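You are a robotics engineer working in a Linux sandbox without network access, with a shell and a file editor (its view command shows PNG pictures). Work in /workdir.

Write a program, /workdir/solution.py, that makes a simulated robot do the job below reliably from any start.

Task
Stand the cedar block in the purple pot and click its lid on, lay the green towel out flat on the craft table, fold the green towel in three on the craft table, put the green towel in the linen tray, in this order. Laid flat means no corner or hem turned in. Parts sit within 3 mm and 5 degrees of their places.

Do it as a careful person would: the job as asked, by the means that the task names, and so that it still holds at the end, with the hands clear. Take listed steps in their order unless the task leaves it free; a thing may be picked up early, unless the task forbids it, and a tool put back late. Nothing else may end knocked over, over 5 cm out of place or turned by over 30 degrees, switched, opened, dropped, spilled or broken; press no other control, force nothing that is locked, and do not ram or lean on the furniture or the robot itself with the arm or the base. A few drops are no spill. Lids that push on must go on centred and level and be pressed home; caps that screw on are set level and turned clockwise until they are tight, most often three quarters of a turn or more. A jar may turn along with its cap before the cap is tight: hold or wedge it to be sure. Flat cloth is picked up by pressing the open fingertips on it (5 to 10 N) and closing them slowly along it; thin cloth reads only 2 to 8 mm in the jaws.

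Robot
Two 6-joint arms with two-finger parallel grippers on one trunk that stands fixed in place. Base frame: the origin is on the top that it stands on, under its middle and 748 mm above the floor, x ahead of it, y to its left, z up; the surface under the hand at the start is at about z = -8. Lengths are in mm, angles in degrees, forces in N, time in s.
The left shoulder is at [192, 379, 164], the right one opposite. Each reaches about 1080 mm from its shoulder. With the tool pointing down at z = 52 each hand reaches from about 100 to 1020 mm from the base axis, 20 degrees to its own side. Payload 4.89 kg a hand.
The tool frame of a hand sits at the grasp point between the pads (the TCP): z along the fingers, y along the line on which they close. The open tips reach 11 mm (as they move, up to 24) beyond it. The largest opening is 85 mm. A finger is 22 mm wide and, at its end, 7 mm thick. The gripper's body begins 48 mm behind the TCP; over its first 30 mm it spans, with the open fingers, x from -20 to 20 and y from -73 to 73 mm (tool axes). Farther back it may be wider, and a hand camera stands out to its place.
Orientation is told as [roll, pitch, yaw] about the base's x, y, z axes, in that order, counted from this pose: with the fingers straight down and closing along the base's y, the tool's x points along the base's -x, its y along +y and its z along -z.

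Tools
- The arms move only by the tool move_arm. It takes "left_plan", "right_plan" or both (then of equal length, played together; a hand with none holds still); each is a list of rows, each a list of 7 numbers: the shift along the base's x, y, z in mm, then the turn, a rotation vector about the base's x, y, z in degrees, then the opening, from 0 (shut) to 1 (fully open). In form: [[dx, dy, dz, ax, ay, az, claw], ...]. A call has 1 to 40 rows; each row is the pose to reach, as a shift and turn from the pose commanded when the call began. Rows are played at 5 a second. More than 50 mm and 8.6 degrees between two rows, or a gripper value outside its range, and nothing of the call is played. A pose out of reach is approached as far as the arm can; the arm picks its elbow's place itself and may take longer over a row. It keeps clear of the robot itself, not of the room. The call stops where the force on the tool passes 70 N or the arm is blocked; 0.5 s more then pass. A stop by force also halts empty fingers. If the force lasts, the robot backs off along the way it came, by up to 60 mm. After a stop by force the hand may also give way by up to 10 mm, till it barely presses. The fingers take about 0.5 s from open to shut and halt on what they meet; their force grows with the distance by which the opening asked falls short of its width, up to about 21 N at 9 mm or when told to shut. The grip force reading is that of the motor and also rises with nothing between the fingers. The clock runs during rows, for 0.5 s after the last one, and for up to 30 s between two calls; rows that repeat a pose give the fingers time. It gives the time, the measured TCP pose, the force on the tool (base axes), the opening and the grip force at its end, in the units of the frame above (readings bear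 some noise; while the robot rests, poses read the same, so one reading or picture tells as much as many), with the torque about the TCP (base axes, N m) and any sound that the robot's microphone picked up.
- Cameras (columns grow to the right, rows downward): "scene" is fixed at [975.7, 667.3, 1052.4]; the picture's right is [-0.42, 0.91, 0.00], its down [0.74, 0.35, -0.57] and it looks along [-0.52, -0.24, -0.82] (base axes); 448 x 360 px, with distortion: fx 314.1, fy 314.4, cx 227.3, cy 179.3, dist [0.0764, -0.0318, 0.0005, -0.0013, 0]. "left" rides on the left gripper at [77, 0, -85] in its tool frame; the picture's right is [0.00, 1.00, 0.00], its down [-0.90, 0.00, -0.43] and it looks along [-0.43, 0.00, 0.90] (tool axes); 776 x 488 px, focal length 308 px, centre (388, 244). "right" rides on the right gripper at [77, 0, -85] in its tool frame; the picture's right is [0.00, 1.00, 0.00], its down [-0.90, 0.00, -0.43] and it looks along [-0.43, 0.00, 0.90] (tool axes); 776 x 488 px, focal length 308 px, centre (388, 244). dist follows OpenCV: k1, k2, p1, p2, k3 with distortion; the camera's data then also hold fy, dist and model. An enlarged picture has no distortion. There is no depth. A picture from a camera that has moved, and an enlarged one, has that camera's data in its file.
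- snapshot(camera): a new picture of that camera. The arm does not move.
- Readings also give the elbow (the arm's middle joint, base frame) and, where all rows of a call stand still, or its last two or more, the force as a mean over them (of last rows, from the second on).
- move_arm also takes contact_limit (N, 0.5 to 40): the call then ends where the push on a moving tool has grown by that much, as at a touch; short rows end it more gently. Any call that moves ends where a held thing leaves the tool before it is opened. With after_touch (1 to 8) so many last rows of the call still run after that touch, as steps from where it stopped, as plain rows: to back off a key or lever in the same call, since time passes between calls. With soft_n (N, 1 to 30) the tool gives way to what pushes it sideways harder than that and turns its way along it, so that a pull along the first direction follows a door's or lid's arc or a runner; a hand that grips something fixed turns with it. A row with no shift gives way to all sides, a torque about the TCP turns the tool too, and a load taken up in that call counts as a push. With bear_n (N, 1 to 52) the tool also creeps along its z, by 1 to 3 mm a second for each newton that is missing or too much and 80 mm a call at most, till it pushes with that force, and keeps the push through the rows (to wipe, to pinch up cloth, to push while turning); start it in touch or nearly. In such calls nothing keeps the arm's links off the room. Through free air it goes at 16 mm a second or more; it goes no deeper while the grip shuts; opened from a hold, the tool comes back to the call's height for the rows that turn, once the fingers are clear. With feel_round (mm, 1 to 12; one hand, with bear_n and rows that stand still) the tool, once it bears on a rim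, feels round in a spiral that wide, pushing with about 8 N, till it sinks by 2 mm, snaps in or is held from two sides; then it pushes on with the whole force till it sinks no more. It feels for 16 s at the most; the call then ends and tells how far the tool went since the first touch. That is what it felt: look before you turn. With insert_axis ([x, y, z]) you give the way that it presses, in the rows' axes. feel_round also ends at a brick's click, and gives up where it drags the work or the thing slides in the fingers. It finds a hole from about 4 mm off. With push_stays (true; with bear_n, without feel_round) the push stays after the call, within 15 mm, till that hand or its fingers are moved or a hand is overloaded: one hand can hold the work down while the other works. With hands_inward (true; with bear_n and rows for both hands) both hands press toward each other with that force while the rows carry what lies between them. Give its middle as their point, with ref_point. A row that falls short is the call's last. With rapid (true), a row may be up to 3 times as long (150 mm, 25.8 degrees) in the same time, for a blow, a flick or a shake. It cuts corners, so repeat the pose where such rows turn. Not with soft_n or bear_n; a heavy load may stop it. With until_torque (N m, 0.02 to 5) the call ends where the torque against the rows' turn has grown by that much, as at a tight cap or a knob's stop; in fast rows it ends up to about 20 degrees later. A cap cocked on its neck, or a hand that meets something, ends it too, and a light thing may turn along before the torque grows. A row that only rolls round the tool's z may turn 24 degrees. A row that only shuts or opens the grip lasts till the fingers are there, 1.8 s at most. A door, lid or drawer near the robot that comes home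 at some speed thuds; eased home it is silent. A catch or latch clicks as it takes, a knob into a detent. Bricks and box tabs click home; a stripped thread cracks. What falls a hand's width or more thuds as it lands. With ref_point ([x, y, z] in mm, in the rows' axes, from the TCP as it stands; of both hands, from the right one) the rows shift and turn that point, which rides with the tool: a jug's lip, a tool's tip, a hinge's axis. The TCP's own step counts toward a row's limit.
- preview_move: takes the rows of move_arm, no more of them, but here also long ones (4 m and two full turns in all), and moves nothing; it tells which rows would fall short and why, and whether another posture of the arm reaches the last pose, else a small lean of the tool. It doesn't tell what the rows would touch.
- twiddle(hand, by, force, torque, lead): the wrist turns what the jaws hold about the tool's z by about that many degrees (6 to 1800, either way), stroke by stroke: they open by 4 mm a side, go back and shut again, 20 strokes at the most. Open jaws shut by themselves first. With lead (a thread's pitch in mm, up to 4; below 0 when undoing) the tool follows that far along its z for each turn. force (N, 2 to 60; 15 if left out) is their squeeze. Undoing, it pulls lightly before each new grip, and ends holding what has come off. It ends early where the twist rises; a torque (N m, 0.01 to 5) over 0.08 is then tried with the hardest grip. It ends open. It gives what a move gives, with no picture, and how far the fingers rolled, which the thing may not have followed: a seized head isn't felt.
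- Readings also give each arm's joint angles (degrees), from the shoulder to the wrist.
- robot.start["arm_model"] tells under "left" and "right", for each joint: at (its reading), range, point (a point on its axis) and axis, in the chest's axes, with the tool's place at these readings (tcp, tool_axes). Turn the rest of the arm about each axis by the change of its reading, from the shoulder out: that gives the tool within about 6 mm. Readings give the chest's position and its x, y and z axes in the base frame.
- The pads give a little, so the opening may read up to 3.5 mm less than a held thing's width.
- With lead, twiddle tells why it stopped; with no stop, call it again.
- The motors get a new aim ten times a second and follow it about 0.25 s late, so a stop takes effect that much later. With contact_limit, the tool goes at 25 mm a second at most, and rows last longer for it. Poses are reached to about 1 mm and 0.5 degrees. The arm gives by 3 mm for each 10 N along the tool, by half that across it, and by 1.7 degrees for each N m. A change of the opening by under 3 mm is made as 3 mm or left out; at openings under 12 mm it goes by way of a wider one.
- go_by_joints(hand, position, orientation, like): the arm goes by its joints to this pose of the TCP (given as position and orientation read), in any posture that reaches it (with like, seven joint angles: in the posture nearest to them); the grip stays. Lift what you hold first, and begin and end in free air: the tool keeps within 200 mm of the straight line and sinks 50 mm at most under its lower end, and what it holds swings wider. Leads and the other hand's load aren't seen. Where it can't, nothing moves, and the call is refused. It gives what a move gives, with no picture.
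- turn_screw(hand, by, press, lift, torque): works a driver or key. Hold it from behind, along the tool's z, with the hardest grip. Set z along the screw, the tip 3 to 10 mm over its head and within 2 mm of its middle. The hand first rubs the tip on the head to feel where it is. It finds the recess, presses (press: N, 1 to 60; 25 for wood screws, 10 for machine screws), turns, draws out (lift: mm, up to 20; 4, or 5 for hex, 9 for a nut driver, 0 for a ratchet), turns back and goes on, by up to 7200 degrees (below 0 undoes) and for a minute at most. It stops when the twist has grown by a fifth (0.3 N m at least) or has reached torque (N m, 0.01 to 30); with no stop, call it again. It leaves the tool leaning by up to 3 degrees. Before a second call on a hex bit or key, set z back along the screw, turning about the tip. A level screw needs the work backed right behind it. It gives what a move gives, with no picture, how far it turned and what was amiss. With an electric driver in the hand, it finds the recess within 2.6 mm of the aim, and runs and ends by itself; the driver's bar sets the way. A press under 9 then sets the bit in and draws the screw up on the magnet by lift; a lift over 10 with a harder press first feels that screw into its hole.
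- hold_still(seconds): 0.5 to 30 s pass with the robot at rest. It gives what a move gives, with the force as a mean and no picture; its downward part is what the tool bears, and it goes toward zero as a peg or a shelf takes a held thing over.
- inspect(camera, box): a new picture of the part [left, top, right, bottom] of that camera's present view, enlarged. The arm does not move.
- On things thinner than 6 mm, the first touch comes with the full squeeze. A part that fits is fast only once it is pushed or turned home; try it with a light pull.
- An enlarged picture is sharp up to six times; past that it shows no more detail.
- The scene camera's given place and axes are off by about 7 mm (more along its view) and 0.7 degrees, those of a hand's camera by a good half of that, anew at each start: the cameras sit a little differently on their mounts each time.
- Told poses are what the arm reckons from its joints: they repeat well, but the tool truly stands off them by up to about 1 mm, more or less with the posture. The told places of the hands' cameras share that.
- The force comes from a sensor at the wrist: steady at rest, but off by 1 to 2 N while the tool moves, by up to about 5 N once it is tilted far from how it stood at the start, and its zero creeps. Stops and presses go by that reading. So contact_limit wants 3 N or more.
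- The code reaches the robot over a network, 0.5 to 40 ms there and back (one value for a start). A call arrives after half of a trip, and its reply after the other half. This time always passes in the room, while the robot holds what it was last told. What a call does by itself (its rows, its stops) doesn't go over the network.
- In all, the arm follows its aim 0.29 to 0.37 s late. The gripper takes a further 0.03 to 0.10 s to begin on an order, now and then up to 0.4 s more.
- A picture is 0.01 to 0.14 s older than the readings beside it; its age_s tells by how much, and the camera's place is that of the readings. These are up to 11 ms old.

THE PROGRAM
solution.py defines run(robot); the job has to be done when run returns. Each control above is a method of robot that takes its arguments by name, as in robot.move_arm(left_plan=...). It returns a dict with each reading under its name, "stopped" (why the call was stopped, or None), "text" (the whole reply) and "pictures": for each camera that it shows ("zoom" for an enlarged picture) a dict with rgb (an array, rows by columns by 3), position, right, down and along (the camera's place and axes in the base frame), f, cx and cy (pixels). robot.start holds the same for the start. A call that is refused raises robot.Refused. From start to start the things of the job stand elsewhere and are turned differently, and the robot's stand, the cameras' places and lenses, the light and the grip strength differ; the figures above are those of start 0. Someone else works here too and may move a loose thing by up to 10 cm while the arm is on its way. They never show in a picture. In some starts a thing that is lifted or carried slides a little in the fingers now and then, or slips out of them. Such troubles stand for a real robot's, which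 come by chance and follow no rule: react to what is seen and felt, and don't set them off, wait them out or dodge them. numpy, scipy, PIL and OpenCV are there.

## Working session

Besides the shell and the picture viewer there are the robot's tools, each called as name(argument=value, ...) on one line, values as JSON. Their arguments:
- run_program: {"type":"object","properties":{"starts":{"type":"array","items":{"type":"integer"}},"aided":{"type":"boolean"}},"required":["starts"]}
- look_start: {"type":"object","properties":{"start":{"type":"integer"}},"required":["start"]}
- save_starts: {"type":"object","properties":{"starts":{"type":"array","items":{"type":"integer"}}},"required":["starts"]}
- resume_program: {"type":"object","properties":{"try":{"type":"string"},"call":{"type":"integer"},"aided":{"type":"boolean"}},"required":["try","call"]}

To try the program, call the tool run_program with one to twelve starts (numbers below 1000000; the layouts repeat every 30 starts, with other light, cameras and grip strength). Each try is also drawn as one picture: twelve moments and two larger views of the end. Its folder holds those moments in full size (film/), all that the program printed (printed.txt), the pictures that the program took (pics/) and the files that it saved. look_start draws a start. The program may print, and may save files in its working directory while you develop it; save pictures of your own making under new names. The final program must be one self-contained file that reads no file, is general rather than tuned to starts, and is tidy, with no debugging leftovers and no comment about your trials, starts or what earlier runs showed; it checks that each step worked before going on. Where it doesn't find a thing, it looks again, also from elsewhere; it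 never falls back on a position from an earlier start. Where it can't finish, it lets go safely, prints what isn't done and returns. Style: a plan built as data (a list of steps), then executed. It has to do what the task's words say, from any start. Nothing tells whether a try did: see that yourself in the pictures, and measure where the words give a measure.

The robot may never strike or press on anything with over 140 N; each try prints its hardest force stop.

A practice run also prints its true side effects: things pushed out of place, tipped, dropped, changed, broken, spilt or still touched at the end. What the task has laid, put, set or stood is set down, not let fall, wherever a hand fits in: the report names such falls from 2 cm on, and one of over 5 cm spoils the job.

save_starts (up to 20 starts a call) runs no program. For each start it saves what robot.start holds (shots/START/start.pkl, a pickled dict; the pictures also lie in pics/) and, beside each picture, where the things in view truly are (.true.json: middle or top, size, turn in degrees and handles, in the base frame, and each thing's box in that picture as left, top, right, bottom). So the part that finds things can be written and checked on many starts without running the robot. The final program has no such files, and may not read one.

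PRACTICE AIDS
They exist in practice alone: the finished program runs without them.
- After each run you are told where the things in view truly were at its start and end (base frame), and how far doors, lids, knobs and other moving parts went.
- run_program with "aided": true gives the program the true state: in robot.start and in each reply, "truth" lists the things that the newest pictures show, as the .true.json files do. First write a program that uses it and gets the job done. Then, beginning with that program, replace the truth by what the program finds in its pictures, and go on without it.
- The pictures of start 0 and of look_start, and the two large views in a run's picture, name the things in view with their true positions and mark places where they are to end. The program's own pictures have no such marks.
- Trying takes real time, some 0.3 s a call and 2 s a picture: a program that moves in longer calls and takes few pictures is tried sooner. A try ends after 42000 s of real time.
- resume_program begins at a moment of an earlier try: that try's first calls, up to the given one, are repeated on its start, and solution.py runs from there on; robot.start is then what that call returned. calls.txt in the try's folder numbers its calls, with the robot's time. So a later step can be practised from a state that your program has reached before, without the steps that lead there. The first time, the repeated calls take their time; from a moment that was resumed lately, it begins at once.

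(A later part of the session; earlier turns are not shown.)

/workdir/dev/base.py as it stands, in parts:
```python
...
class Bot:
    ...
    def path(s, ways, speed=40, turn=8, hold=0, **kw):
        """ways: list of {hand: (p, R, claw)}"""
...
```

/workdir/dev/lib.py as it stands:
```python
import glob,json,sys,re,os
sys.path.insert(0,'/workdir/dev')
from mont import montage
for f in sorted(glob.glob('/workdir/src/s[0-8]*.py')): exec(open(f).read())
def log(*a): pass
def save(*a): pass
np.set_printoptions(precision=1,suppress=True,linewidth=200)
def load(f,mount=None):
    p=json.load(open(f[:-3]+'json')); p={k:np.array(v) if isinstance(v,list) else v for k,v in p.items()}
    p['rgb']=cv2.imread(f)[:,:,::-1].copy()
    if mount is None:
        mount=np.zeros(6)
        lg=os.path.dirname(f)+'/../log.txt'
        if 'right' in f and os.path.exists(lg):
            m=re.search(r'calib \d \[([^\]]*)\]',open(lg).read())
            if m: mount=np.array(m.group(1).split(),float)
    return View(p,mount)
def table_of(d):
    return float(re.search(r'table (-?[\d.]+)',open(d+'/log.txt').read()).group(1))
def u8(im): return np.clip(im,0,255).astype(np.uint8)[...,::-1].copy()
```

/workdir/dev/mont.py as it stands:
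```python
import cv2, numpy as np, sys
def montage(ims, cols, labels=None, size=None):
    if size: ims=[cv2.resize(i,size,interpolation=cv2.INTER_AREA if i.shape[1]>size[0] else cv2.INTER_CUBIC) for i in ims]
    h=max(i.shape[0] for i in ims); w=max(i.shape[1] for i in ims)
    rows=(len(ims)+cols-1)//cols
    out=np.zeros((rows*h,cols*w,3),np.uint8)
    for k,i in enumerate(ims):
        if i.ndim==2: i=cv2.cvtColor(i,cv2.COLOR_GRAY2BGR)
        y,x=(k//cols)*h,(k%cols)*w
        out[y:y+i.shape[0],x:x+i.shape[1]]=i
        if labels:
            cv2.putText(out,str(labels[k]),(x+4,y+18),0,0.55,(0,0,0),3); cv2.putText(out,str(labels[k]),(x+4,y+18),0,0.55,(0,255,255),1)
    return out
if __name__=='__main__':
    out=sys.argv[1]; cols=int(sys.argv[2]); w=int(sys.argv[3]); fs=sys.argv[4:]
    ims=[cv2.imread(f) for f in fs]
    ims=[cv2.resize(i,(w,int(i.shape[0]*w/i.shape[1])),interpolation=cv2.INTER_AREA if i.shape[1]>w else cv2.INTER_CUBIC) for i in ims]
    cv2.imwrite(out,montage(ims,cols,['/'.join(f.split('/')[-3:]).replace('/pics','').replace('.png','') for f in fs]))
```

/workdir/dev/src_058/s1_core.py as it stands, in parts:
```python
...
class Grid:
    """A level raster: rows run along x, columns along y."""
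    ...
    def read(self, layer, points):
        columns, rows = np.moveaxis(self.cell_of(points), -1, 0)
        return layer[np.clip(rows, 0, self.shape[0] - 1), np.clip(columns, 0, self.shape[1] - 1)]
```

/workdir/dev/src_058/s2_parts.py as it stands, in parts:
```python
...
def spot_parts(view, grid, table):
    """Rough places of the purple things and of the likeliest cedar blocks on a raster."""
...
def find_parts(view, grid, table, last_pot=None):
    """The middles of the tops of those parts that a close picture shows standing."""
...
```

```bash
cd /workdir && sh dev/sum.sh 064; grep -E "hem line|release|into tray" runs/064_start421/log.txt; python3 - <<'EOF'
exec(open('/workdir/dev/lib.py').read())
for s,t in ((428,-4),(424,-7),(425,-2)):
  print(s)
  for f in sorted(glob.glob(f'/workdir/runs/059_start{s}/pics/*right.png')):
    v=load(f)
    if v.origin[2]>300 or int(os.path.basename(f)[:3])>135 or int(os.path.basename(f)[:3])<30: continue
    fo=find_parts(v,Grid(v.origin-240,v.origin+240,1.5),float(t))
    print('  ',os.path.basename(f)[:3],{k.name[:5]:x[:2].round().tolist() for k,x in fo.items()})
EOF
```

```text
== 421 [ 426. -130.], [1. 0.]
   |STOW [0.31] [0.31] f28 
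   !#29 the towel does not lie neatly in the tray
   [0.31] [0.31] f26 |LAY p8.4 [0.26] p4.0 p2.8 s554 p4.0 s234 s240 p5.2 s573 p4.0 s270 [1.00] f9 |F1 p3.2/4.8 [0.70] f8 |F2 p5.2/6.4 [0.34] f11 |STOW [0.34] p6.4/7.2 [0.36] f20
#29 t376 w94 hem line 138.65
#49 t397 w113 hem line 143.32
#60 t436 w240 release (0.00)
#89 t501 w390 release (0.00)
#104 t528 w470 release (0.00)
#122 t571 w583 release (0.00)
#139 t610 w697 release (0.00, 0.00)
#170 t670 w812 hem line 18.88
#184 t693 w893 into tray -18 14 30
#188 t700 w938 release (20.00, 40)
#198 t718 w968 hem line 19.12
428
   031 {'lid': [302.0, 224.0], 'cedar': [333.0, 386.0]}
   034 {'lid': [301.0, 227.0], 'pot': [323.0, 336.0]}
   038 {'lid': [306.0, 210.0], 'pot': [328.0, 319.0], 'cedar': [338.0, 373.0]}
   041 {'lid': [306.0, 210.0], 'pot': [328.0, 318.0], 'cedar': [338.0, 373.0]}
   045 {'pot': [316.0, 313.0], 'lid': [294.0, 204.0], 'cedar': [326.0, 369.0]}
   052 {'pot': [316.0, 316.0]}
   063 {'lid': [306.0, 211.0], 'pot': [327.0, 318.0], 'cedar': [328.0, 318.0]}
   066 {'lid': [307.0, 211.0], 'pot': [328.0, 319.0], 'cedar': [329.0, 319.0]}
   069 {'lid': [306.0, 210.0], 'pot': [327.0, 318.0], 'cedar': [328.0, 318.0]}
   073 {'lid': [295.0, 207.0], 'cedar': [319.0, 320.0]}
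   080 {'lid': [323.0, 223.0], 'pot': [316.0, 317.0], 'cedar': [317.0, 317.0]}
   091 {'lid': [328.0, 319.0]}
   102 {'lid': [328.0, 319.0]}
424
   031 {'lid': [294.0, 221.0], 'pot': [292.0, 304.0]}
   034 {'lid': [295.0, 219.0], 'pot': [293.0, 301.0]}
   038 {'lid': [295.0, 222.0], 'pot': [292.0, 305.0], 'cedar': [279.0, 393.0]}
   041 {'pot': [291.0, 310.0], 'cedar': [278.0, 397.0]}
   054 {'lid': [295.0, 222.0], 'pot': [292.0, 305.0], 'cedar': [279.0, 393.0]}
   057 {'pot': [292.0, 308.0], 'cedar': [278.0, 397.0]}
   065 {'pot': [292.0, 304.0], 'cedar': [297.0, 247.0]}
   075 {'lid': [294.0, 222.0], 'pot': [292.0, 305.0], 'cedar': [294.0, 303.0]}
   078 {'lid': [294.0, 223.0], 'pot': [292.0, 306.0], 'cedar': [294.0, 304.0]}
   094 {'lid': [294.0, 223.0], 'pot': [292.0, 306.0], 'cedar': [293.0, 305.0]}
   097 {'lid': [295.0, 220.0], 'pot': [292.0, 304.0], 'cedar': [293.0, 302.0]}
   100 {'lid': [295.0, 222.0], 'pot': [292.0, 305.0], 'cedar': [293.0, 305.0]}
   104 {'lid': [295.0, 221.0], 'pot': [292.0, 304.0], 'cedar': [293.0, 303.0]}
   111 {'lid': [299.0, 219.0], 'pot': [292.0, 304.0], 'cedar': [293.0, 303.0]}
   120 {'lid': [293.0, 305.0]}
   130 {'lid': [292.0, 306.0]}
425
   031 {'pot': [283.0, 257.0], 'lid': [304.0, 180.0], 'cedar': [252.0, 331.0]}
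   034 {'lid': [303.0, 182.0], 'pot': [282.0, 260.0]}
   038 {'lid': [311.0, 182.0], 'pot': [290.0, 260.0], 'cedar': [258.0, 333.0]}
   041 {'lid': [314.0, 173.0], 'pot': [293.0, 251.0], 'cedar': [261.0, 327.0]}
   054 {'pot': [290.0, 260.0], 'lid': [311.0, 182.0], 'cedar': [259.0, 334.0]}
   057 {'lid': [314.0, 173.0], 'pot': [293.0, 251.0], 'cedar': [262.0, 327.0]}
   065 {'pot': [292.0, 254.0], 'cedar': [298.0, 194.0]}
   075 {'pot': [290.0, 260.0], 'lid': [311.0, 182.0], 'cedar': [290.0, 252.0]}
   078 {'lid': [313.0, 175.0], 'cedar': [294.0, 244.0]}
   082 {'pot': [290.0, 260.0], 'lid': [311.0, 182.0], 'cedar': [291.0, 253.0]}
   085 {'lid': [313.0, 175.0]}
   100 {'lid': [311.0, 182.0], 'pot': [290.0, 260.0], 'cedar': [290.0, 260.0]}
   103 {'lid': [310.0, 183.0], 'pot': [289.0, 260.0], 'cedar': [290.0, 261.0]}
   106 {'pot': [290.0, 259.0], 'lid': [311.0, 182.0], 'cedar': [291.0, 260.0]}
   110 {'lid': [313.0, 176.0], 'pot': [292.0, 255.0], 'cedar': [292.0, 255.0]}
   117 {'lid': [302.0, 163.0], 'pot': [292.0, 255.0], 'cedar': [293.0, 255.0]}
   126 {'lid': [291.0, 259.0]}
```

```bash
cd /workdir && python3 dev/final.py && diff dev/final_058.py solution.py | grep '^>' ; cp solution.py dev/final_065.py
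```

```text
once only: []
1716 lines; longest 128
> def shows_hem(view, box, z):
>     """Whether a hem or a crease runs along the top of the folded towel, away from its edges."""
>     half_length, half_width = box.length / 2 - 15, box.width / 2 - 30
>     points = box.place(*np.mgrid[-half_length:half_length:1.5, -half_width:half_width:1.5])
>     pixels = np.float32(view.pixel(np.insert(points, 2, z, axis=2)))
>     light = np.log(cv2.remap(view.rgb.mean(2), pixels, None, cv2.INTER_LINEAR) + 6)
>     fine, coarse = (cv2.GaussianBlur(light, (0, 0), blur, sigmaY=5) for blur in (1, 3))
>     return np.median(np.ptp(fine - coarse, axis=1)) > 0.065
> 
> 
>         self.view = None        # the last of those pictures
>             self.outline, self.view = outline, views[0]
>     def release(self, trails, opening=36.0, iron=0.0, sweep=0.0):
>         """Opens the jaws with the inner finger at rest, strokes outward over the hem, and lifts off.
> 
>         A sweep goes on outward higher up, as far as each hand can reach, to tip over a hem that is left standing.
>         """
>         def poses(out, up, more=(0, 0)):
>             return {hand: arms.reaching(hand, tips + at(-(opening / 2 + out + extra) * trails[hand], up), axes, opening)
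>                     for (hand, (tips, axes)), extra in zip(start.items(), more)}
> 
>         for more in sorted(product({sweep, sweep / 2, 0}, repeat=len(trails)), key=sum, reverse=True):
>             ways = poses(0, 0), poses(iron, 0), poses(iron, 30), poses(iron, 30, more), poses(0, 90, np.divide(more, 2))
>             if arms.can_reach(*ways):
>                 break
>         else:
>             ways = (dict.fromkeys(trails, Pose(opening=opening)),
>                     {hand: Pose(arms.raised(hand, arms.tcp(hand), arms.tcp(hand)[2] + 90)) for hand in trails})
>         arms.move(ways[0], step=opening / 6, rest=1)
>         arms.move(*ways[1:], step=15)
>     def accept(self, outline, neat, complaint):
>         if not neat:
>         towel = self.find()
>         self.accept(towel, towel.flaw(length - travel / 2, FLAT_WIDTH) < 25, 'the first fold came out crooked')
> 
>     def lies_folded(self, towel, leeway):
>         """Whether the towel just seen covers a third of its size and has a smooth top."""
>         return (towel.flaw(FLAT_WIDTH, FLAT_LENGTH / 3) < leeway
>                 and not shows_hem(self.view, towel.box, self.bench.table + 3 * CLOTH))
>         towel = self.find(floor=CLOTH)
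>         self.accept(towel, self.lies_folded(towel, 28), 'the second fold came out crooked')
>         self.release(dict.fromkeys(HANDS, tray.across), opening=40, iron=6, sweep=40)
>         return self.lies_folded(towel, 45) and tray.holds(towel.points, 3).all()
```

run_program(starts=[430,431,432,433,434,435,436,437,438,439], aided=false)

```text
start 430: the program ran to its end; ended at 365 s after 234 calls; force stops 0; side effects: none; picture: runs/065_start430/film.png
truly, at the start (base frame, mm): moth guard pot middle [288.0, 413.0, 12.0], turned -108.0 degrees; cedar block middle [290.0, 510.0, 14.0], turned -132.0 degrees; vented lid middle [261.0, 332.0, 11.0], turned -108.0 degrees; green towel middle [356.0, 133.0, 16.0], its own corners [[288.0, 101.0, -4.0], [323.0, 28.0, -4.0], [442.0, 1.0, 14.0], [495.0, 283.0, 6.0]], 34% lying open; craft table top [351.0, 90.0, -7.0], turned -91.0 degrees; linen top [339.0, -274.0, -1.0], turned -95.0 degrees; linen tray middle [339.0, -274.0, 11.0], turned -95.0 degrees; sock organiser middle [566.0, 86.0, -118.0], turned -91.0 degrees
truly, at the end (base frame, mm): moth guard pot middle [288.0, 414.0, 12.0], turned -108.0 degrees; vented lid middle [288.0, 414.0, 30.0], turned -108.0 degrees; green towel middle [365.0, -273.0, 12.0], its own corners [[503.0, -361.0, 28.0], [221.0, -348.0, 36.0], [221.0, -212.0, 23.0], [508.0, -213.0, 13.0]], 32% lying open; craft table top [351.0, 90.0, -7.0], turned -91.0 degrees; linen top [339.0, -274.0, -1.0], turned -95.0 degrees; linen tray middle [339.0, -274.0, 11.0], turned -95.0 degrees; small yellow t-shirt middle [647.0, 524.0, 25.0], its own corners (two of the hem, then the upper outer ends) [[568.0, 521.0, -5.0], [641.0, 527.0, -5.0], [695.0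, 424.0, -6.0], [594.0, 602.0, -6.0]], the middle of its top edge [731.0, 499.0, -2.0], 21% lying open; little grey board middle [288.0, 413.0, -1.0], turned -108.0 degrees
truly, parts that move: bead organiser red lid turns from 0 (shut) to 110 (open) degrees: -0 at the start, -0 to -0 on the way, -0 at the end; bead organiser orange lid turns from 0 (shut) to 110 (open) degrees: -0 at the start, -0 to -0 on the way, -0 at the end; bead organiser yellow lid turns from 0 (shut) to 110 (open) degrees: -0 at the start, -0 to -0 on the way, -0 at the end
All steps are done.

start 431: the program ran to its end; ended at 392 s after 221 calls; force stops 0; side effects: none; picture: runs/065_start431/film.png
truly, at the start (base frame, mm): moth guard pot middle [294.0, 259.0, 14.0], turned -87.0 degrees; cedar block middle [310.0, 351.0, 16.0], turned -97.0 degrees; vented lid middle [298.0, 175.0, 12.0], turned -87.0 degrees; green towel middle [388.0, -15.0, 17.0], its own corners [[320.0, -47.0, -2.0], [353.0, -120.0, -3.0], [375.0, -117.0, 21.0], [482.0, 138.0, 30.0]], 26% lying open; linen top [376.0, -410.0, 1.0], turned -98.0 degrees; small yellow t-shirt middle [655.0, 361.0, 26.0], its own corners (two of the hem, then the upper outer ends) [[575.0, 362.0, -4.0], [648.0, 365.0, -4.0], [696.0, 259.0, -4.0], [606.0, 442.0, -4.0]], the middle of its top edge [736.0, 332.0, 0.0], 21% lying open; linen tray middle [376.0, -410.0, 12.0], turned -98.0 degrees; little grey board middle [294.0, 259.0, 0.0], turned -87.0 degrees; bead organiser red lid middle [859.0, 364.0, 40.0], turned to -0.0 degrees (shut 0.0, open 110.0); long divider middle [526.0, -362.0, -120.0], turned -4.0 degrees; sock organiser middle [548.0, -72.0, -116.0], turned -94.0 degrees
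truly, at the end (base frame, mm): moth guard pot middle [292.0, 291.0, 14.0], turned -88.0 degrees; vented lid middle [292.0, 291.0, 31.0], turned -90.0 degrees; green towel middle [386.0, -416.0, 10.0], its own corners [[507.0, -530.0, 19.0], [229.0, -465.0, 23.0], [258.0, -316.0, 12.0], [542.0, -392.0, 22.0]], 33% lying open; craft table top [334.0, -55.0, -5.0], turned -94.0 degrees; linen top [376.0, -411.0, 1.0], turned -98.0 degrees; linen tray middle [376.0, -411.0, 12.0], turned -98.0 degrees; small yellow t-shirt middle [655.0, 361.0, 26.0], its own corners (two of the hem, then the upper outer ends) [[575.0, 362.0, -4.0], [648.0, 365.0, -4.0], [696.0, 259.0, -4.0], [606.0, 442.0, -4.0]], the middle of its top edge [736.0, 332.0, 0.0], 21% lying open; little grey board middle [294.0, 259.0, 0.0], turned -87.0 degrees
truly, parts that move: bead organiser red lid turns from 0 (shut) to 110 (open) degrees: -0 at the start, -0 to -0 on the way, -0 at the end; bead organiser orange lid turns from 0 (shut) to 110 (open) degrees: -0 at the start, -0 to -0 on the way, -0 at the end
All steps are done.

start 432: the program ran to its end; ended at 476 s after 287 calls; force stops 0; side effects: none; picture: runs/065_start432/film.png
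truly, at the start (base frame, mm): moth guard pot middle [307.0, 386.0, 17.0], turned -93.0 degrees; cedar block middle [296.0, 493.0, 19.0], turned -146.0 degrees; vented lid middle [307.0, 309.0, 16.0], turned -89.0 degrees; green towel middle [394.0, 147.0, 21.0], its own corners [[322.0, 124.0, 1.0], [348.0, 46.0, 1.0], [443.0, 12.0, 15.0], [557.0, 271.0, 13.0]], 33% lying open; linen top [387.0, -296.0, 4.0], turned -106.0 degrees; sock organiser middle [569.0, 54.0, -113.0], turned -95.0 degrees
truly, at the end (base frame, mm): moth guard pot middle [307.0, 387.0, 17.0], turned -93.0 degrees; vented lid middle [307.0, 387.0, 35.0], turned -90.0 degrees; green towel middle [393.0, -297.0, 14.0], its own corners [[510.0, -415.0, 39.0], [234.0, -338.0, 34.0], [273.0, -190.0, 13.0], [552.0, -274.0, 18.0]], 34% lying open; craft table top [355.0, 74.0, -2.0], turned -95.0 degrees; linen top [387.0, -296.0, 4.0], turned -106.0 degrees; linen tray middle [387.0, -296.0, 16.0], turned -106.0 degrees; small yellow t-shirt middle [682.0, 485.0, 30.0], its own corners (two of the hem, then the upper outer ends) [[603.0, 488.0, -1.0], [675.0, 490.0, -1.0], [722.0, 382.0, -1.0], [634.0, 567.0, -1.0]], the middle of its top edge [763.0, 455.0, 3.0], 21% lying open; little grey board middle [307.0, 394.0, 4.0], turned -89.0 degrees
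truly, parts that move: bead organiser red lid turns from 0 (shut) to 110 (open) degrees: -0 at the start, -0 to -0 on the way, -0 at the end; bead organiser orange lid turns from 0 (shut) to 110 (open) degrees: -0 at the start, -0 to -0 on the way, -0 at the end; bead organiser yellow lid turns from 0 (shut) to 110 (open) degrees: -0 at the start, -0 to -0 on the way, -0 at the end
stand the cedar block in the pot: the block does not stand in the middle of the pot
All steps are done.

start 433: the program ran to its end; ended at 281 s after 188 calls; force stops 0; side effects: none; picture: runs/065_start433/film.png
truly, at the start (base frame, mm): moth guard pot middle [226.0, 311.0, 12.0], turned -88.0 degrees; cedar block middle [203.0, 401.0, 14.0], turned 40.0 degrees; vented lid middle [228.0, 226.0, 10.0], turned -88.0 degrees; green towel middle [398.0, 38.0, 14.0], its own corners [[333.0, -2.0, -5.0], [380.0, -70.0, -5.0], [502.0, -74.0, 21.0], [510.0, 210.0, 8.0]], 33% lying open; linen top [501.0, -331.0, -1.0], turned -93.0 degrees; small yellow t-shirt middle [569.0, 461.0, 24.0], its own corners (two of the hem, then the upper outer ends) [[490.0, 450.0, -6.0], [562.0, 464.0, -6.0], [625.0, 366.0, -6.0], [508.0, 533.0, -6.0]], the middle of its top edge [654.0, 445.0, -2.0], 21% lying open; bead organiser red lid middle [770.0, 495.0, 38.0], turned to -0.0 degrees (shut 0.0, open 110.0); bead organiser orange lid middle [809.0, 499.0, 38.0], turned to -0.0 degrees (shut 0.0, open 110.0); linen tray middle [501.0, -331.0, 10.0], turned -93.0 degrees; little grey board middle [226.0, 311.0, -2.0], turned -88.0 degrees; bead organiser yellow lid middle [849.0, 502.0, 38.0], turned to -0.0 degrees (shut 0.0, open 110.0); bead organiser middle [868.0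, 505.0, 25.0], turned 4.0 degrees; bead organiser green lid middle [888.0, 505.0, 38.0], turned to -0.0 degrees (shut 0.0, open 110.0)
truly, at the end (base frame, mm): moth guard pot middle [226.0, 312.0, 12.0], turned -88.0 degrees; vented lid middle [226.0, 312.0, 29.0], turned -91.0 degrees; green towel middle [500.0, -330.0, 11.0], its own corners [[649.0, -401.0, 44.0], [360.0, -409.0, 28.0], [354.0, -260.0, 11.0], [650.0, -278.0, 25.0]], 32% lying open; craft table top [316.0, 0.0, -7.0], turned -86.0 degrees; linen top [501.0, -331.0, -1.0], turned -93.0 degrees; linen tray middle [501.0, -331.0, 10.0], turned -93.0 degrees; small yellow t-shirt middle [569.0, 461.0, 24.0], its own corners (two of the hem, then the upper outer ends) [[490.0, 450.0, -6.0], [562.0, 464.0, -6.0], [625.0, 366.0, -6.0], [508.0, 533.0, -6.0]], the middle of its top edge [654.0, 445.0, -2.0], 21% lying open
truly, parts that move: bead organiser red lid turns from 0 (shut) to 110 (open) degrees: -0 at the start, -0 to -0 on the way, -0 at the end; bead organiser orange lid turns from 0 (shut) to 110 (open) degrees: -0 at the start, -0 to -0 on the way, -0 at the end; bead organiser yellow lid turns from 0 (shut) to 110 (open) degrees: -0 at the start, -0 to -0 on the way, -0 at the end; bead organiser green lid turns from 0 (shut) to 110 (open) degrees: -0 at the start, -0 to -0 on the way, -0 at the end
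All steps are done.

start 434: the program ran to its end; ended at 360 s after 202 calls; force stops 0; side effects: none; picture: runs/065_start434/film.png
truly, at the start (base frame, mm): moth guard pot middle [291.0, 324.0, 11.0], turned -94.0 degrees; cedar block middle [312.0, 386.0, 13.0], turned 178.0 degrees; vented lid middle [285.0, 240.0, 10.0], turned -94.0 degrees; green towel middle [360.0, 59.0, 14.0], its own corners [[290.0, 24.0, -5.0], [331.0, -48.0, -5.0], [358.0, -31.0, 11.0], [499.0, 203.0, 7.0]], 28% lying open; linen top [395.0, -367.0, -2.0], turned -107.0 degrees; small yellow t-shirt middle [635.0, 412.0, 24.0], its own corners (two of the hem, then the upper outer ends) [[556.0, 412.0, -6.0], [629.0, 416.0, -6.0], [678.0, 310.0, -7.0], [586.0, 492.0, -7.0]], the middle of its top edge [717.0, 383.0, -3.0], 21% lying open; bead organiser red lid middle [839.0, 417.0, 38.0], turned to -0.0 degrees (shut 0.0, open 110.0); bead organiser orange lid middle [879.0, 415.0, 38.0], turned to -0.0 degrees (shut 0.0, open 110.0); bead organiser yellow lid middle [918.0, 412.0, 38.0], turned to -0.0 degrees (shut 0.0, open 110.0); white sock roll middle [679.0, 314.0, -114.0], turned 153.0 degrees; bead organiser middle [938.0, 413.0, 24.0], turned -4.0 degrees; pink sock roll middle [673.0, 229.0, -114.0], turned 106.0 degrees; linen tray middle [395.0, -367.0, 10.0], turned -107.0 degrees; bead organiser green lid middle [958.0, 409.0, 38.0], turned to -0.0 degrees (shut 0.0, open 110.0); sock organiser middle [534.0, -22.0, -119.0], turned -94.0 degrees; blue sock roll middle [668.0, 145.0, -114.0], turned 59.0 degrees
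truly, at the end (base frame, mm): moth guard pot middle [291.0, 325.0, 11.0], turned -94.0 degrees; vented lid middle [291.0, 325.0, 29.0], turned -94.0 degrees; green towel middle [399.0, -376.0, 8.0], its own corners [[510.0, -498.0, 25.0], [236.0, -405.0, 32.0], [280.0, -263.0, 11.0], [555.0, -356.0, 9.0]], 34% lying open; craft table top [319.0, -8.0, -8.0], turned -94.0 degrees; linen top [395.0, -367.0, -2.0], turned -107.0 degrees; linen tray middle [395.0, -367.0, 10.0], turned -107.0 degrees; small yellow t-shirt middle [635.0, 412.0, 24.0], its own corners (two of the hem, then the upper outer ends) [[556.0, 412.0, -6.0], [629.0, 416.0, -6.0], [678.0, 310.0, -7.0], [586.0, 492.0, -7.0]], the middle of its top edge [717.0, 383.0, -3.0], 21% lying open; little grey board middle [291.0, 325.0, -2.0], turned -94.0 degrees
truly, parts that move: bead organiser red lid turns from 0 (shut) to 110 (open) degrees: -0 at the start, -0 to -0 on the way, -0 at the end; bead organiser orange lid turns from 0 (shut) to 110 (open) degrees: -0 at the start, -0 to -0 on the way, -0 at the end; bead organiser yellow lid turns from 0 (shut) to 110 (open) degrees: -0 at the start, -0 to -0 on the way, -0 at the end; bead organiser green lid turns from 0 (shut) to 110 (open) degrees: -0 at the start, -0 to -0 on the way, -0 at the end
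All steps are done.

start 435: the program ran to its end; ended at 617 s after 337 calls; force stops 0; side effects: none; picture: runs/065_start435/film.png
truly, at the start (base frame, mm): moth guard pot middle [277.0, 295.0, 16.0], turned -174.0 degrees; cedar block middle [282.0, 363.0, 18.0], turned -90.0 degrees; vented lid middle [281.0, 198.0, 15.0], turned -90.0 degrees; green towel middle [406.0, 35.0, 18.0], its own corners [[354.0, -20.0, 0.0], [419.0, -78.0, 0.0], [447.0, -25.0, 2.0], [470.0, 234.0, 11.0]], 31% lying open; linen top [535.0, -358.0, 3.0], turned -84.0 degrees; small yellow t-shirt middle [602.0, 432.0, 29.0], its own corners (two of the hem, then the upper outer ends) [[524.0, 421.0, -1.0], [595.0, 435.0, -1.0], [659.0, 338.0, -2.0], [542.0, 505.0, -2.0]], the middle of its top edge [688.0, 416.0, 2.0], 21% lying open; bead organiser red lid middle [803.0, 467.0, 43.0], turned to -0.0 degrees (shut 0.0, open 110.0); bead organiser orange lid middle [843.0, 470.0, 43.0], turned to -0.0 degrees (shut 0.0, open 110.0); bead organiser yellow lid middle [882.0, 473.0, 43.0], turned to -0.0 degrees (shut 0.0, open 110.0); linen tray middle [535.0, -358.0, 15.0], turned -84.0 degrees; bead organiser middle [902.0, 477.0, 29.0], turned 5.0 degrees; bead organiser green lid middle [922.0, 477.0, 43.0], turned to -0.0 degrees (shut 0.0, open 110.0); little grey board middle [281.0, 283.0, 3.0], turned -90.0 degrees; bead organiser blue lid middle [961.0, 480.0, 43.0], turned to -0.0 degrees (shut 0.0, open 110.0); knitted square middle [881.0, 638.0, 20.0], its own corners [[801.0, 537.0, 21.0], [977.0, 558.0, 20.0], [958.0, 735.0, 20.0], [782.0, 714.0, 20.0]], 100% lying open
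truly, at the end (base frame, mm): moth guard pot middle [319.0, 259.0, 16.0], turned -171.0 degrees; vented lid middle [319.0, 259.0, 34.0], turned -88.0 degrees; green towel middle [537.0, -358.0, 13.0], its own corners [[681.0, -434.0, 31.0], [399.0, -442.0, 17.0], [388.0, -292.0, 14.0], [684.0, -291.0, 23.0]], 34% lying open; craft table top [350.0, -29.0, -3.0], turned -85.0 degrees; linen top [535.0, -358.0, 3.0], turned -84.0 degrees; linen tray middle [535.0, -358.0, 15.0], turned -84.0 degrees; small yellow t-shirt middle [602.0, 432.0, 29.0], its own corners (two of the hem, then the upper outer ends) [[524.0, 421.0, -1.0], [595.0, 435.0, -1.0], [659.0, 338.0, -2.0], [542.0, 505.0, -2.0]], the middle of its top edge [688.0, 416.0, 2.0], 21% lying open; little grey board middle [332.0, 242.0, 3.0], turned -89.0 degrees
truly, parts that move: bead organiser red lid turns from 0 (shut) to 110 (open) degrees: -0 at the start, -0 to -0 on the way, -0 at the end; bead organiser orange lid turns from 0 (shut) to 110 (open) degrees: -0 at the start, -0 to -0 on the way, -0 at the end; bead organiser yellow lid turns from 0 (shut) to 110 (open) degrees: -0 at the start, -0 to -0 on the way, -0 at the end; bead organiser green lid turns from 0 (shut) to 110 (open) degrees: -0 at the start, -0 to -0 on the way, -0 at the end; bead organiser blue lid turns from 0 (shut) to 110 (open) degrees: -0 at the start, -0 to -0 on the way, -0 at the end
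lay the towel out flat: the corner next to the held one was not found
lay the towel out flat: the corner next to the held one was not found
lay the towel out flat: the fingers did not catch the towel
All steps are done.

start 436: the program ran to its end; ended at 352 s after 202 calls; force stops 0; side effects: none; picture: runs/065_start436/film.png
truly, at the start (base frame, mm): moth guard pot middle [273.0, 233.0, 18.0], turned -99.0 degrees; cedar block middle [286.0, 312.0, 20.0], turned -99.0 degrees; vented lid middle [259.0, 149.0, 17.0], turned -99.0 degrees; green towel middle [415.0, -55.0, 21.0], its own corners [[346.0, -85.0, 2.0], [378.0, -160.0, 2.0], [469.0, -184.0, 21.0], [566.0, 78.0, 17.0]], 32% lying open; linen top [382.0, -419.0, 5.0], turned -96.0 degrees; small yellow t-shirt middle [640.0, 343.0, 31.0], its own corners (two of the hem, then the upper outer ends) [[561.0, 339.0, 0.0], [634.0, 347.0, 0.0], [689.0, 244.0, 0.0], [586.0, 420.0, 0.0]], the middle of its top edge [724.0, 320.0, 4.0], 21% lying open; bead organiser red lid middle [843.0, 360.0, 45.0], turned to -0.0 degrees (shut 0.0, open 110.0); bead organiser orange lid middle [883.0, 360.0, 45.0], turned to -0.0 degrees (shut 0.0, open 110.0); linen tray middle [382.0, -419.0, 17.0], turned -96.0 degrees; white sock roll middle [690.0, 248.0, -107.0], turned 157.0 degrees; bead organiser yellow lid middle [923.0, 360.0, 45.0], turned to -0.0 degrees (shut 0.0, open 110.0); pink sock roll middle [689.0, 163.0, -107.0], turned 110.0 degrees; bead organiser middle [943.0, 361.0, 31.0], turned 0.0 degrees; blue sock roll middle [688.0, 78.0, -107.0], turned 63.0 degrees; bead organiser green lid middle [963.0, 359.0, 45.0], turned to -0.0 degrees (shut 0.0, open 110.0)
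truly, at the end (base frame, mm): moth guard pot middle [273.0, 234.0, 18.0], turned -99.0 degrees; vented lid middle [273.0, 234.0, 36.0], turned -99.0 degrees; green towel middle [385.0, -422.0, 15.0], its own corners [[519.0, -517.0, 26.0], [233.0, -479.0, 21.0], [250.0, -340.0, 29.0], [541.0, -384.0, 14.0]], 34% lying open; craft table top [349.0, -94.0, -1.0], turned -90.0 degrees; linen top [382.0, -419.0, 5.0], turned -96.0 degrees; linen tray middle [382.0, -419.0, 17.0], turned -96.0 degrees; small yellow t-shirt middle [640.0, 343.0, 31.0], its own corners (two of the hem, then the upper outer ends) [[561.0, 339.0, 0.0], [634.0, 347.0, 0.0], [689.0, 244.0, 0.0], [586.0, 420.0, 0.0]], the middle of its top edge [724.0, 320.0, 4.0], 21% lying open
truly, parts that move: bead organiser red lid turns from 0 (shut) to 110 (open) degrees: -0 at the start, -0 to -0 on the way, -0 at the end; bead organiser orange lid turns from 0 (shut) to 110 (open) degrees: -0 at the start, -0 to -0 on the way, -0 at the end; bead organiser yellow lid turns from 0 (shut) to 110 (open) degrees: -0 at the start, -0 to -0 on the way, -0 at the end; bead organiser green lid turns from 0 (shut) to 110 (open) degrees: -0 at the start, -0 to -0 on the way, -0 at the end
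All steps are done.

start 437: the program ran to its end; ended at 350 s after 209 calls; force stops 0; side effects: none; picture: runs/065_start437/film.png
truly, at the start (base frame, mm): moth guard pot middle [277.0, 421.0, 18.0], turned -100.0 degrees; cedar block middle [291.0, 500.0, 20.0], turned -100.0 degrees; vented lid middle [249.0, 338.0, 16.0], turned 37.0 degrees; green towel middle [353.0, 148.0, 22.0], its own corners [[281.0, 125.0, 1.0], [306.0, 47.0, 1.0], [335.0, 64.0, 33.0], [515.0, 271.0, 18.0]], 28% lying open; craft table top [337.0, 100.0, -1.0], turned -93.0 degrees
truly, at the end (base frame, mm): moth guard pot middle [277.0, 421.0, 18.0], turned -100.0 degrees; vented lid middle [277.0, 421.0, 35.0], turned 37.0 degrees; green towel middle [347.0, -269.0, 16.0], its own corners [[500.0, -334.0, 33.0], [213.0, -361.0, 26.0], [194.0, -218.0, 20.0], [487.0, -193.0, 27.0]], 33% lying open; craft table top [337.0, 100.0, -1.0], turned -93.0 degrees; linen top [346.0, -267.0, 5.0], turned -85.0 degrees; linen tray middle [346.0, -267.0, 16.0], turned -85.0 degrees; small yellow t-shirt middle [647.0, 524.0, 30.0], its own corners (two of the hem, then the upper outer ends) [[568.0, 524.0, 0.0], [640.0, 528.0, 0.0], [691.0, 423.0, 0.0], [596.0, 604.0, 0.0]], the middle of its top edge [729.0, 497.0, 4.0], 21% lying open; little grey board middle [277.0, 421.0, 4.0], turned -100.0 degrees
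truly, parts that move: bead organiser red lid turns from 0 (shut) to 110 (open) degrees: -0 at the start, -0 to -0 on the way, -0 at the end; bead organiser orange lid turns from 0 (shut) to 110 (open) degrees: -0 at the start, -0 to -0 on the way, -0 at the end; bead organiser yellow lid turns from 0 (shut) to 110 (open) degrees: -0 at the start, -0 to -0 on the way, -0 at the end; bead organiser green lid turns from 0 (shut) to 110 (open) degrees: -0 at the start, -0 to -0 on the way, -0 at the end
All steps are done.

start 438: the program ran to its end; ended at 328 s after 184 calls; force stops 0; side effects: none; picture: runs/065_start438/film.png
truly, at the start (base frame, mm): moth guard pot middle [259.0, 295.0, 11.0], turned -90.0 degrees; cedar block middle [282.0, 358.0, 13.0], turned 20.0 degrees; vented lid middle [259.0, 210.0, 10.0], turned -90.0 degrees; green towel middle [277.0, -1.0, 14.0], its own corners [[207.0, -35.0, -5.0], [244.0, -107.0, -5.0], [362.0, -126.0, 19.0], [411.0, 153.0, 3.0]], 34% lying open; craft table top [311.0, -35.0, -8.0], turned -90.0 degrees; linen top [379.0, -396.0, -2.0], turned -81.0 degrees; small yellow t-shirt middle [596.0, 407.0, 24.0], its own corners (two of the hem, then the upper outer ends) [[517.0, 401.0, -6.0], [589.0, 410.0, -6.0], [646.0, 308.0, -7.0], [541.0, 483.0, -7.0]], the middle of its top edge [680.0, 384.0, -3.0], 21% lying open; little grey board middle [259.0, 295.0, -2.0], turned -90.0 degrees; linen tray middle [379.0, -396.0, 10.0], turned -81.0 degrees
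truly, at the end (base frame, mm): moth guard pot middle [259.0, 294.0, 11.0], turned -89.0 degrees; vented lid middle [259.0, 294.0, 29.0], turned -90.0 degrees; green towel middle [383.0, -403.0, 9.0], its own corners [[535.0, -464.0, 24.0], [251.0, -496.0, 35.0], [228.0, -361.0, 17.0], [515.0, -320.0, 16.0]], 33% lying open; craft table top [311.0, -35.0, -8.0], turned -90.0 degrees; linen top [379.0, -396.0, -2.0], turned -81.0 degrees; linen tray middle [379.0, -396.0, 10.0], turned -81.0 degrees; small yellow t-shirt middle [596.0, 407.0, 24.0], its own corners (two of the hem, then the upper outer ends) [[517.0, 401.0, -6.0], [589.0, 410.0, -6.0], [646.0, 308.0, -7.0], [541.0, 483.0, -7.0]], the middle of its top edge [680.0, 384.0, -3.0], 21% lying open
truly, parts that move: bead organiser red lid turns from 0 (shut) to 110 (open) degrees: -0 at the start, -0 to -0 on the way, -0 at the end; bead organiser orange lid turns from 0 (shut) to 110 (open) degrees: -0 at the start, -0 to -0 on the way, -0 at the end; bead organiser yellow lid turns from 0 (shut) to 110 (open) degrees: -0 at the start, -0 to -0 on the way, -0 at the end; bead organiser green lid turns from 0 (shut) to 110 (open) degrees: -0 at the start, -0 to -0 on the way, -0 at the end; bead organiser blue lid turns from 0 (shut) to 110 (open) degrees: -0 at the start, -0 to -0 on the way, -0 at the end
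All steps are done.

start 439: the program ran to its end; ended at 336 s after 187 calls; force stops 0; side effects: none; picture: runs/065_start439/film.png
truly, at the start (base frame, mm): moth guard pot middle [308.0, 258.0, 15.0], turned 174.0 degrees; cedar block middle [325.0, 321.0, 17.0], turned -106.0 degrees; vented lid middle [279.0, 163.0, 14.0], turned -106.0 degrees; green towel middle [388.0, -51.0, 19.0], its own corners [[314.0, -70.0, -1.0], [334.0, -148.0, -1.0], [442.0, -196.0, 16.0], [550.0, 67.0, 13.0]], 34% lying open; linen top [354.0, -458.0, 2.0], turned -86.0 degrees; small yellow t-shirt middle [671.0, 307.0, 28.0], its own corners (two of the hem, then the upper outer ends) [[591.0, 313.0, -2.0], [664.0, 312.0, -2.0], [707.0, 203.0, -3.0], [626.0, 390.0, -3.0]], the middle of its top edge [751.0, 275.0, 1.0], 21% lying open; little grey board middle [302.0, 244.0, 2.0], turned -106.0 degrees; linen tray middle [354.0, -458.0, 14.0], turned -86.0 degrees; bead organiser red lid middle [874.0, 301.0, 42.0], turned to -0.0 degrees (shut 0.0, open 110.0); bead organiser orange lid middle [914.0, 296.0, 42.0], turned to -0.0 degrees (shut 0.0, open 110.0)
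truly, at the end (base frame, mm): moth guard pot middle [308.0, 259.0, 15.0], turned 174.0 degrees; vented lid middle [308.0, 259.0, 33.0], turned -102.0 degrees; green towel middle [354.0, -461.0, 12.0], its own corners [[505.0, -534.0, 26.0], [217.0, -547.0, 32.0], [206.0, -397.0, 13.0], [493.0, -392.0, 24.0]], 33% lying open; craft table top [331.0, -94.0, -4.0], turned -97.0 degrees; linen top [354.0, -458.0, 2.0], turned -86.0 degrees; linen tray middle [354.0, -458.0, 14.0], turned -86.0 degrees; little grey board middle [302.0, 244.0, 2.0], turned -106.0 degrees; small yellow t-shirt middle [671.0, 307.0, 28.0], its own corners (two of the hem, then the upper outer ends) [[591.0, 313.0, -2.0], [664.0, 312.0, -2.0], [707.0, 203.0, -3.0], [626.0, 390.0, -3.0]], the middle of its top edge [751.0, 275.0, 1.0], 21% lying open
truly, parts that move: bead organiser red lid turns from 0 (shut) to 110 (open) degrees: -0 at the start, -0 to -0 on the way, -0 at the end; bead organiser orange lid turns from 0 (shut) to 110 (open) degrees: -0 at the start, -0 to -0 on the way, -0 at the end; bead organiser yellow lid turns from 0 (shut) to 110 (open) degrees: -0 at the start, -0 to -0 on the way, -0 at the end; bead organiser green lid turns from 0 (shut) to 110 (open) degrees: -0 at the start, -0 to -0 on the way, -0 at the end
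All steps are done.
```

```bash
cd /workdir && python3 dev/verify.py 065; cat > dev/trace.py <<'EOF'
exec(open('/workdir/dev/lib.py').read())
d,t,a,b=sys.argv[1],float(sys.argv[2]),int(sys.argv[3]),int(sys.argv[4])
print(d)
for f in sorted(glob.glob(f'/workdir/runs/{d}/pics/*t.png')):
    n=int(os.path.basename(f)[:3])
    if not a<=n<=b: continue
    v=load(f)
    if v.origin[2]>300:
        p=spot_parts(v,Grid((100,50),(500,560),2.0),t)[0]
        print('  ',n,os.path.basename(f)[4],'high',[x.round().tolist() for x in p]); continue
    fo=find_parts(v,Grid(v.origin-240,v.origin+240,1.5),t)
    print('  ',n,round(v.origin[2]),{k.name[:5]:x[:2].round(1).tolist() for k,x in fo.items()})
EOF
python3 dev/trace.py 065_start435 -3 0 999;  python3 dev/trace.py 065_start431 -5 20 60; python3 dev/trace.py 065_start432 -2 36 210
```

```text
430 212_right.png flaw 8 area 0.98 ['506x304', '342x305', '314x174', '315x175', '321x173', '323x173']
   block off 1.5 117_right.png
431 205_right.png flaw 10 area 0.96 ['496x299', '338x306', '309x168', '310x168', '313x173', '314x174']
   block off 1.2 099_right.png
432 274_right.png flaw 10 area 1.00 ['509x304', '346x309', '314x170', '314x170', '319x176', '321x177']
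433 163_right.png flaw 20 area 0.93 ['490x294', '334x297', '311x170', '311x170', '311x166', '312x166']
   block off 0.2 109_right.png
434 183_right.png flaw 11 area 0.96 ['497x299', '337x300', '310x173', '310x173', '312x170', '313x170']
   block off 1.0 096_right.png
435 331_right.png flaw 7 area 0.97 ['503x299', '330x308', '313x159', '314x159', '314x170', '316x171']
   block off 0.4 115_right.png
436 182_right.png flaw 11 area 1.00 ['509x306', '342x311', '315x179', '315x179', '325x179', '325x178']
   block off 2.5 077_right.png
437 191_right.png flaw 8 area 1.00 ['506x303', '338x310', '318x166', '318x166', '321x172', '323x172']
   block off 1.4 103_right.png
438 163_right.png flaw 8 area 0.97 ['503x301', '339x302', '311x174', '312x174', '316x171', '317x171']
   block off 0.8 074_right.png
439 166_right.png flaw 12 area 0.95 ['498x299', '336x300', '309x174', '309x173', '312x169', '313x169']
   block off 0.7 076_right.png
065_start435
   0 l high []
   0 r high []
   2 l high [[278.0, 198.0], [276.0, 296.0]]
   3 r high [[274.0, 204.0], [274.0, 274.0]]
   14 228 {'lid': [276.6, 201.4], 'pot': [271.9, 299.1], 'cedar': [277.3, 366.9]}
   17 248 {'lid': [282.5, 202.8], 'pot': [277.6, 300.6], 'cedar': [283.0, 368.6]}
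   21 184 {'lid': [282.6, 202.9], 'pot': [277.8, 300.0], 'cedar': [284.9, 369.4]}
   24 238 {'pot': [270.9, 297.1], 'lid': [275.7, 199.7], 'cedar': [276.4, 364.6]}
   28 224 {'lid': [276.1, 200.1]}
   31 218 {'lid': [279.4, 193.2], 'pot': [274.4, 291.2], 'cedar': [279.9, 358.9]}
   35 184 {'lid': [278.4, 193.7], 'pot': [273.7, 290.5]}
   39 183 {'lid': [277.3, 200.6], 'pot': [272.5, 298.5], 'cedar': [278.0, 366.5]}
   42 168 {'pot': [279.3, 299.2], 'cedar': [284.8, 367.3]}
   50 164 {'pot': [278.8, 299.3], 'cedar': [284.9, 239.4]}
   60 184 {'lid': [277.2, 200.3], 'pot': [272.5, 298.2], 'cedar': [272.3, 302.1]}
   63 172 {'lid': [284.2, 202.6], 'pot': [279.3, 299.4], 'cedar': [279.2, 303.2]}
   79 184 {'lid': [277.5, 200.4], 'pot': [272.7, 298.2], 'cedar': [273.5, 296.8]}
   82 172 {'lid': [284.0, 202.3], 'pot': [279.2, 299.1], 'cedar': [280.0, 298.0]}
   97 183 {'lid': [277.3, 200.6], 'pot': [272.5, 298.4], 'cedar': [272.7, 298.7]}
   101 183 {'lid': [276.9, 201.2], 'pot': [272.1, 299.3], 'cedar': [272.4, 299.2]}
   104 183 {'lid': [277.1, 200.4], 'pot': [272.3, 298.4], 'cedar': [272.5, 298.7]}
   108 158 {'lid': [283.6, 202.1], 'cedar': [279.1, 300.4]}
   115 160 {'lid': [287.6, 211.7], 'pot': [278.7, 299.1], 'cedar': [279.0, 299.3]}
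   124 183 {'lid': [272.1, 298.5]}
   135 183 {'lid': [272.4, 299.5]}
   138 l high [[268.0, 300.0]]
   139 r high [[270.0, 274.0]]
   145 r high [[266.0, 302.0]]
   165 r high [[264.0, 304.0]]
   168 r high [[270.0, 296.0]]
   186 r high [[264.0, 304.0]]
   190 r high [[270.0, 296.0]]
   193 r high []
   204 l high []
   220 l high []
   223 l high []
   232 r high [[266.0, 302.0]]
   239 l high []
   251 r high []
   270 l high []
   286 l high []
   289 l high []
   298 r high [[264.0, 304.0], [276.0, 216.0]]
   313 r high [[280.0, 290.0], [308.0, 204.0]]
   331 r high [[310.0, 264.0]]
   344 r high [[310.0, 264.0]]
   357 r high [[310.0, 264.0]]
   360 r high []
   363 r high [[308.0, 266.0]]
   369 274 {}
   370 274 {}
   381 r high [[312.0, 232.0]]
   384 r high []
065_start431
   20 180 {'lid': [297.5, 177.7], 'pot': [291.0, 292.1]}
   24 235 {'pot': [289.7, 288.3], 'lid': [296.2, 174.0], 'cedar': [308.9, 346.8]}
   27 219 {'lid': [296.3, 173.6]}
   31 214 {'lid': [299.0, 172.0], 'pot': [292.2, 287.2], 'cedar': [311.0, 346.4]}
   34 180 {'lid': [299.8, 170.7], 'pot': [293.5, 283.7]}
   38 180 {'lid': [296.1, 175.3], 'pot': [289.4, 290.4], 'cedar': [308.3, 349.2]}
   41 180 {'lid': [295.7, 175.2], 'pot': [289.0, 290.5], 'cedar': [308.2, 349.8]}
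   45 165 {'pot': [291.6, 294.3], 'cedar': [311.0, 354.0]}
   52 160 {'pot': [291.9, 292.6], 'cedar': [297.2, 232.9]}
065_start432
   36 183 {'lid': [307.3, 306.1], 'pot': [308.4, 386.1], 'cedar': [297.5, 496.6]}
   48 179 {'pot': [306.0, 382.0], 'cedar': [296.0, 491.8]}
   56 174 {'pot': [308.4, 387.0]}
   66 184 {'lid': [307.2, 306.4], 'pot': [308.3, 386.4], 'cedar': [307.1, 389.1]}
   69 172 {'lid': [307.2, 305.9], 'cedar': [307.8, 381.4]}
   85 183 {'lid': [306.9, 306.2], 'pot': [306.3, 386.5], 'cedar': [307.1, 387.7]}
   88 172 {'lid': [307.2, 306.0], 'pot': [306.8, 385.2], 'cedar': [307.5, 385.8]}
   103 183 {'lid': [307.2, 306.1], 'pot': [308.2, 386.3], 'cedar': [306.8, 388.7]}
   107 173 {'lid': [307.1, 306.0], 'cedar': [307.2, 381.0]}
   121 184 {'lid': [307.1, 306.0], 'pot': [308.1, 386.3], 'cedar': [307.7, 387.2]}
   124 173 {'lid': [307.2, 306.1], 'pot': [306.4, 385.4], 'cedar': [307.7, 385.6]}
   138 183 {'lid': [307.2, 306.4], 'pot': [308.1, 386.5], 'cedar': [307.9, 387.0]}
   142 172 {'lid': [307.2, 305.8], 'pot': [306.6, 385.0], 'cedar': [307.9, 385.1]}
   155 184 {'lid': [307.1, 306.0], 'pot': [308.1, 385.9], 'cedar': [307.4, 388.1]}
   159 172 {'lid': [307.2, 306.1], 'cedar': [307.9, 380.5]}
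   175 183 {'lid': [307.4, 306.2], 'pot': [308.4, 386.5], 'cedar': [307.7, 387.3]}
   179 183 {'lid': [307.8, 309.5], 'pot': [307.2, 389.6]}
   182 184 {'lid': [307.0, 306.4], 'pot': [308.1, 386.5], 'cedar': [307.3, 387.4]}
   185 159 {'lid': [307.9, 307.9], 'pot': [308.7, 388.4]}
   192 161 {'lid': [315.8, 295.0], 'pot': [308.8, 388.4]}
   201 183 {'lid': [307.8, 387.8]}
```

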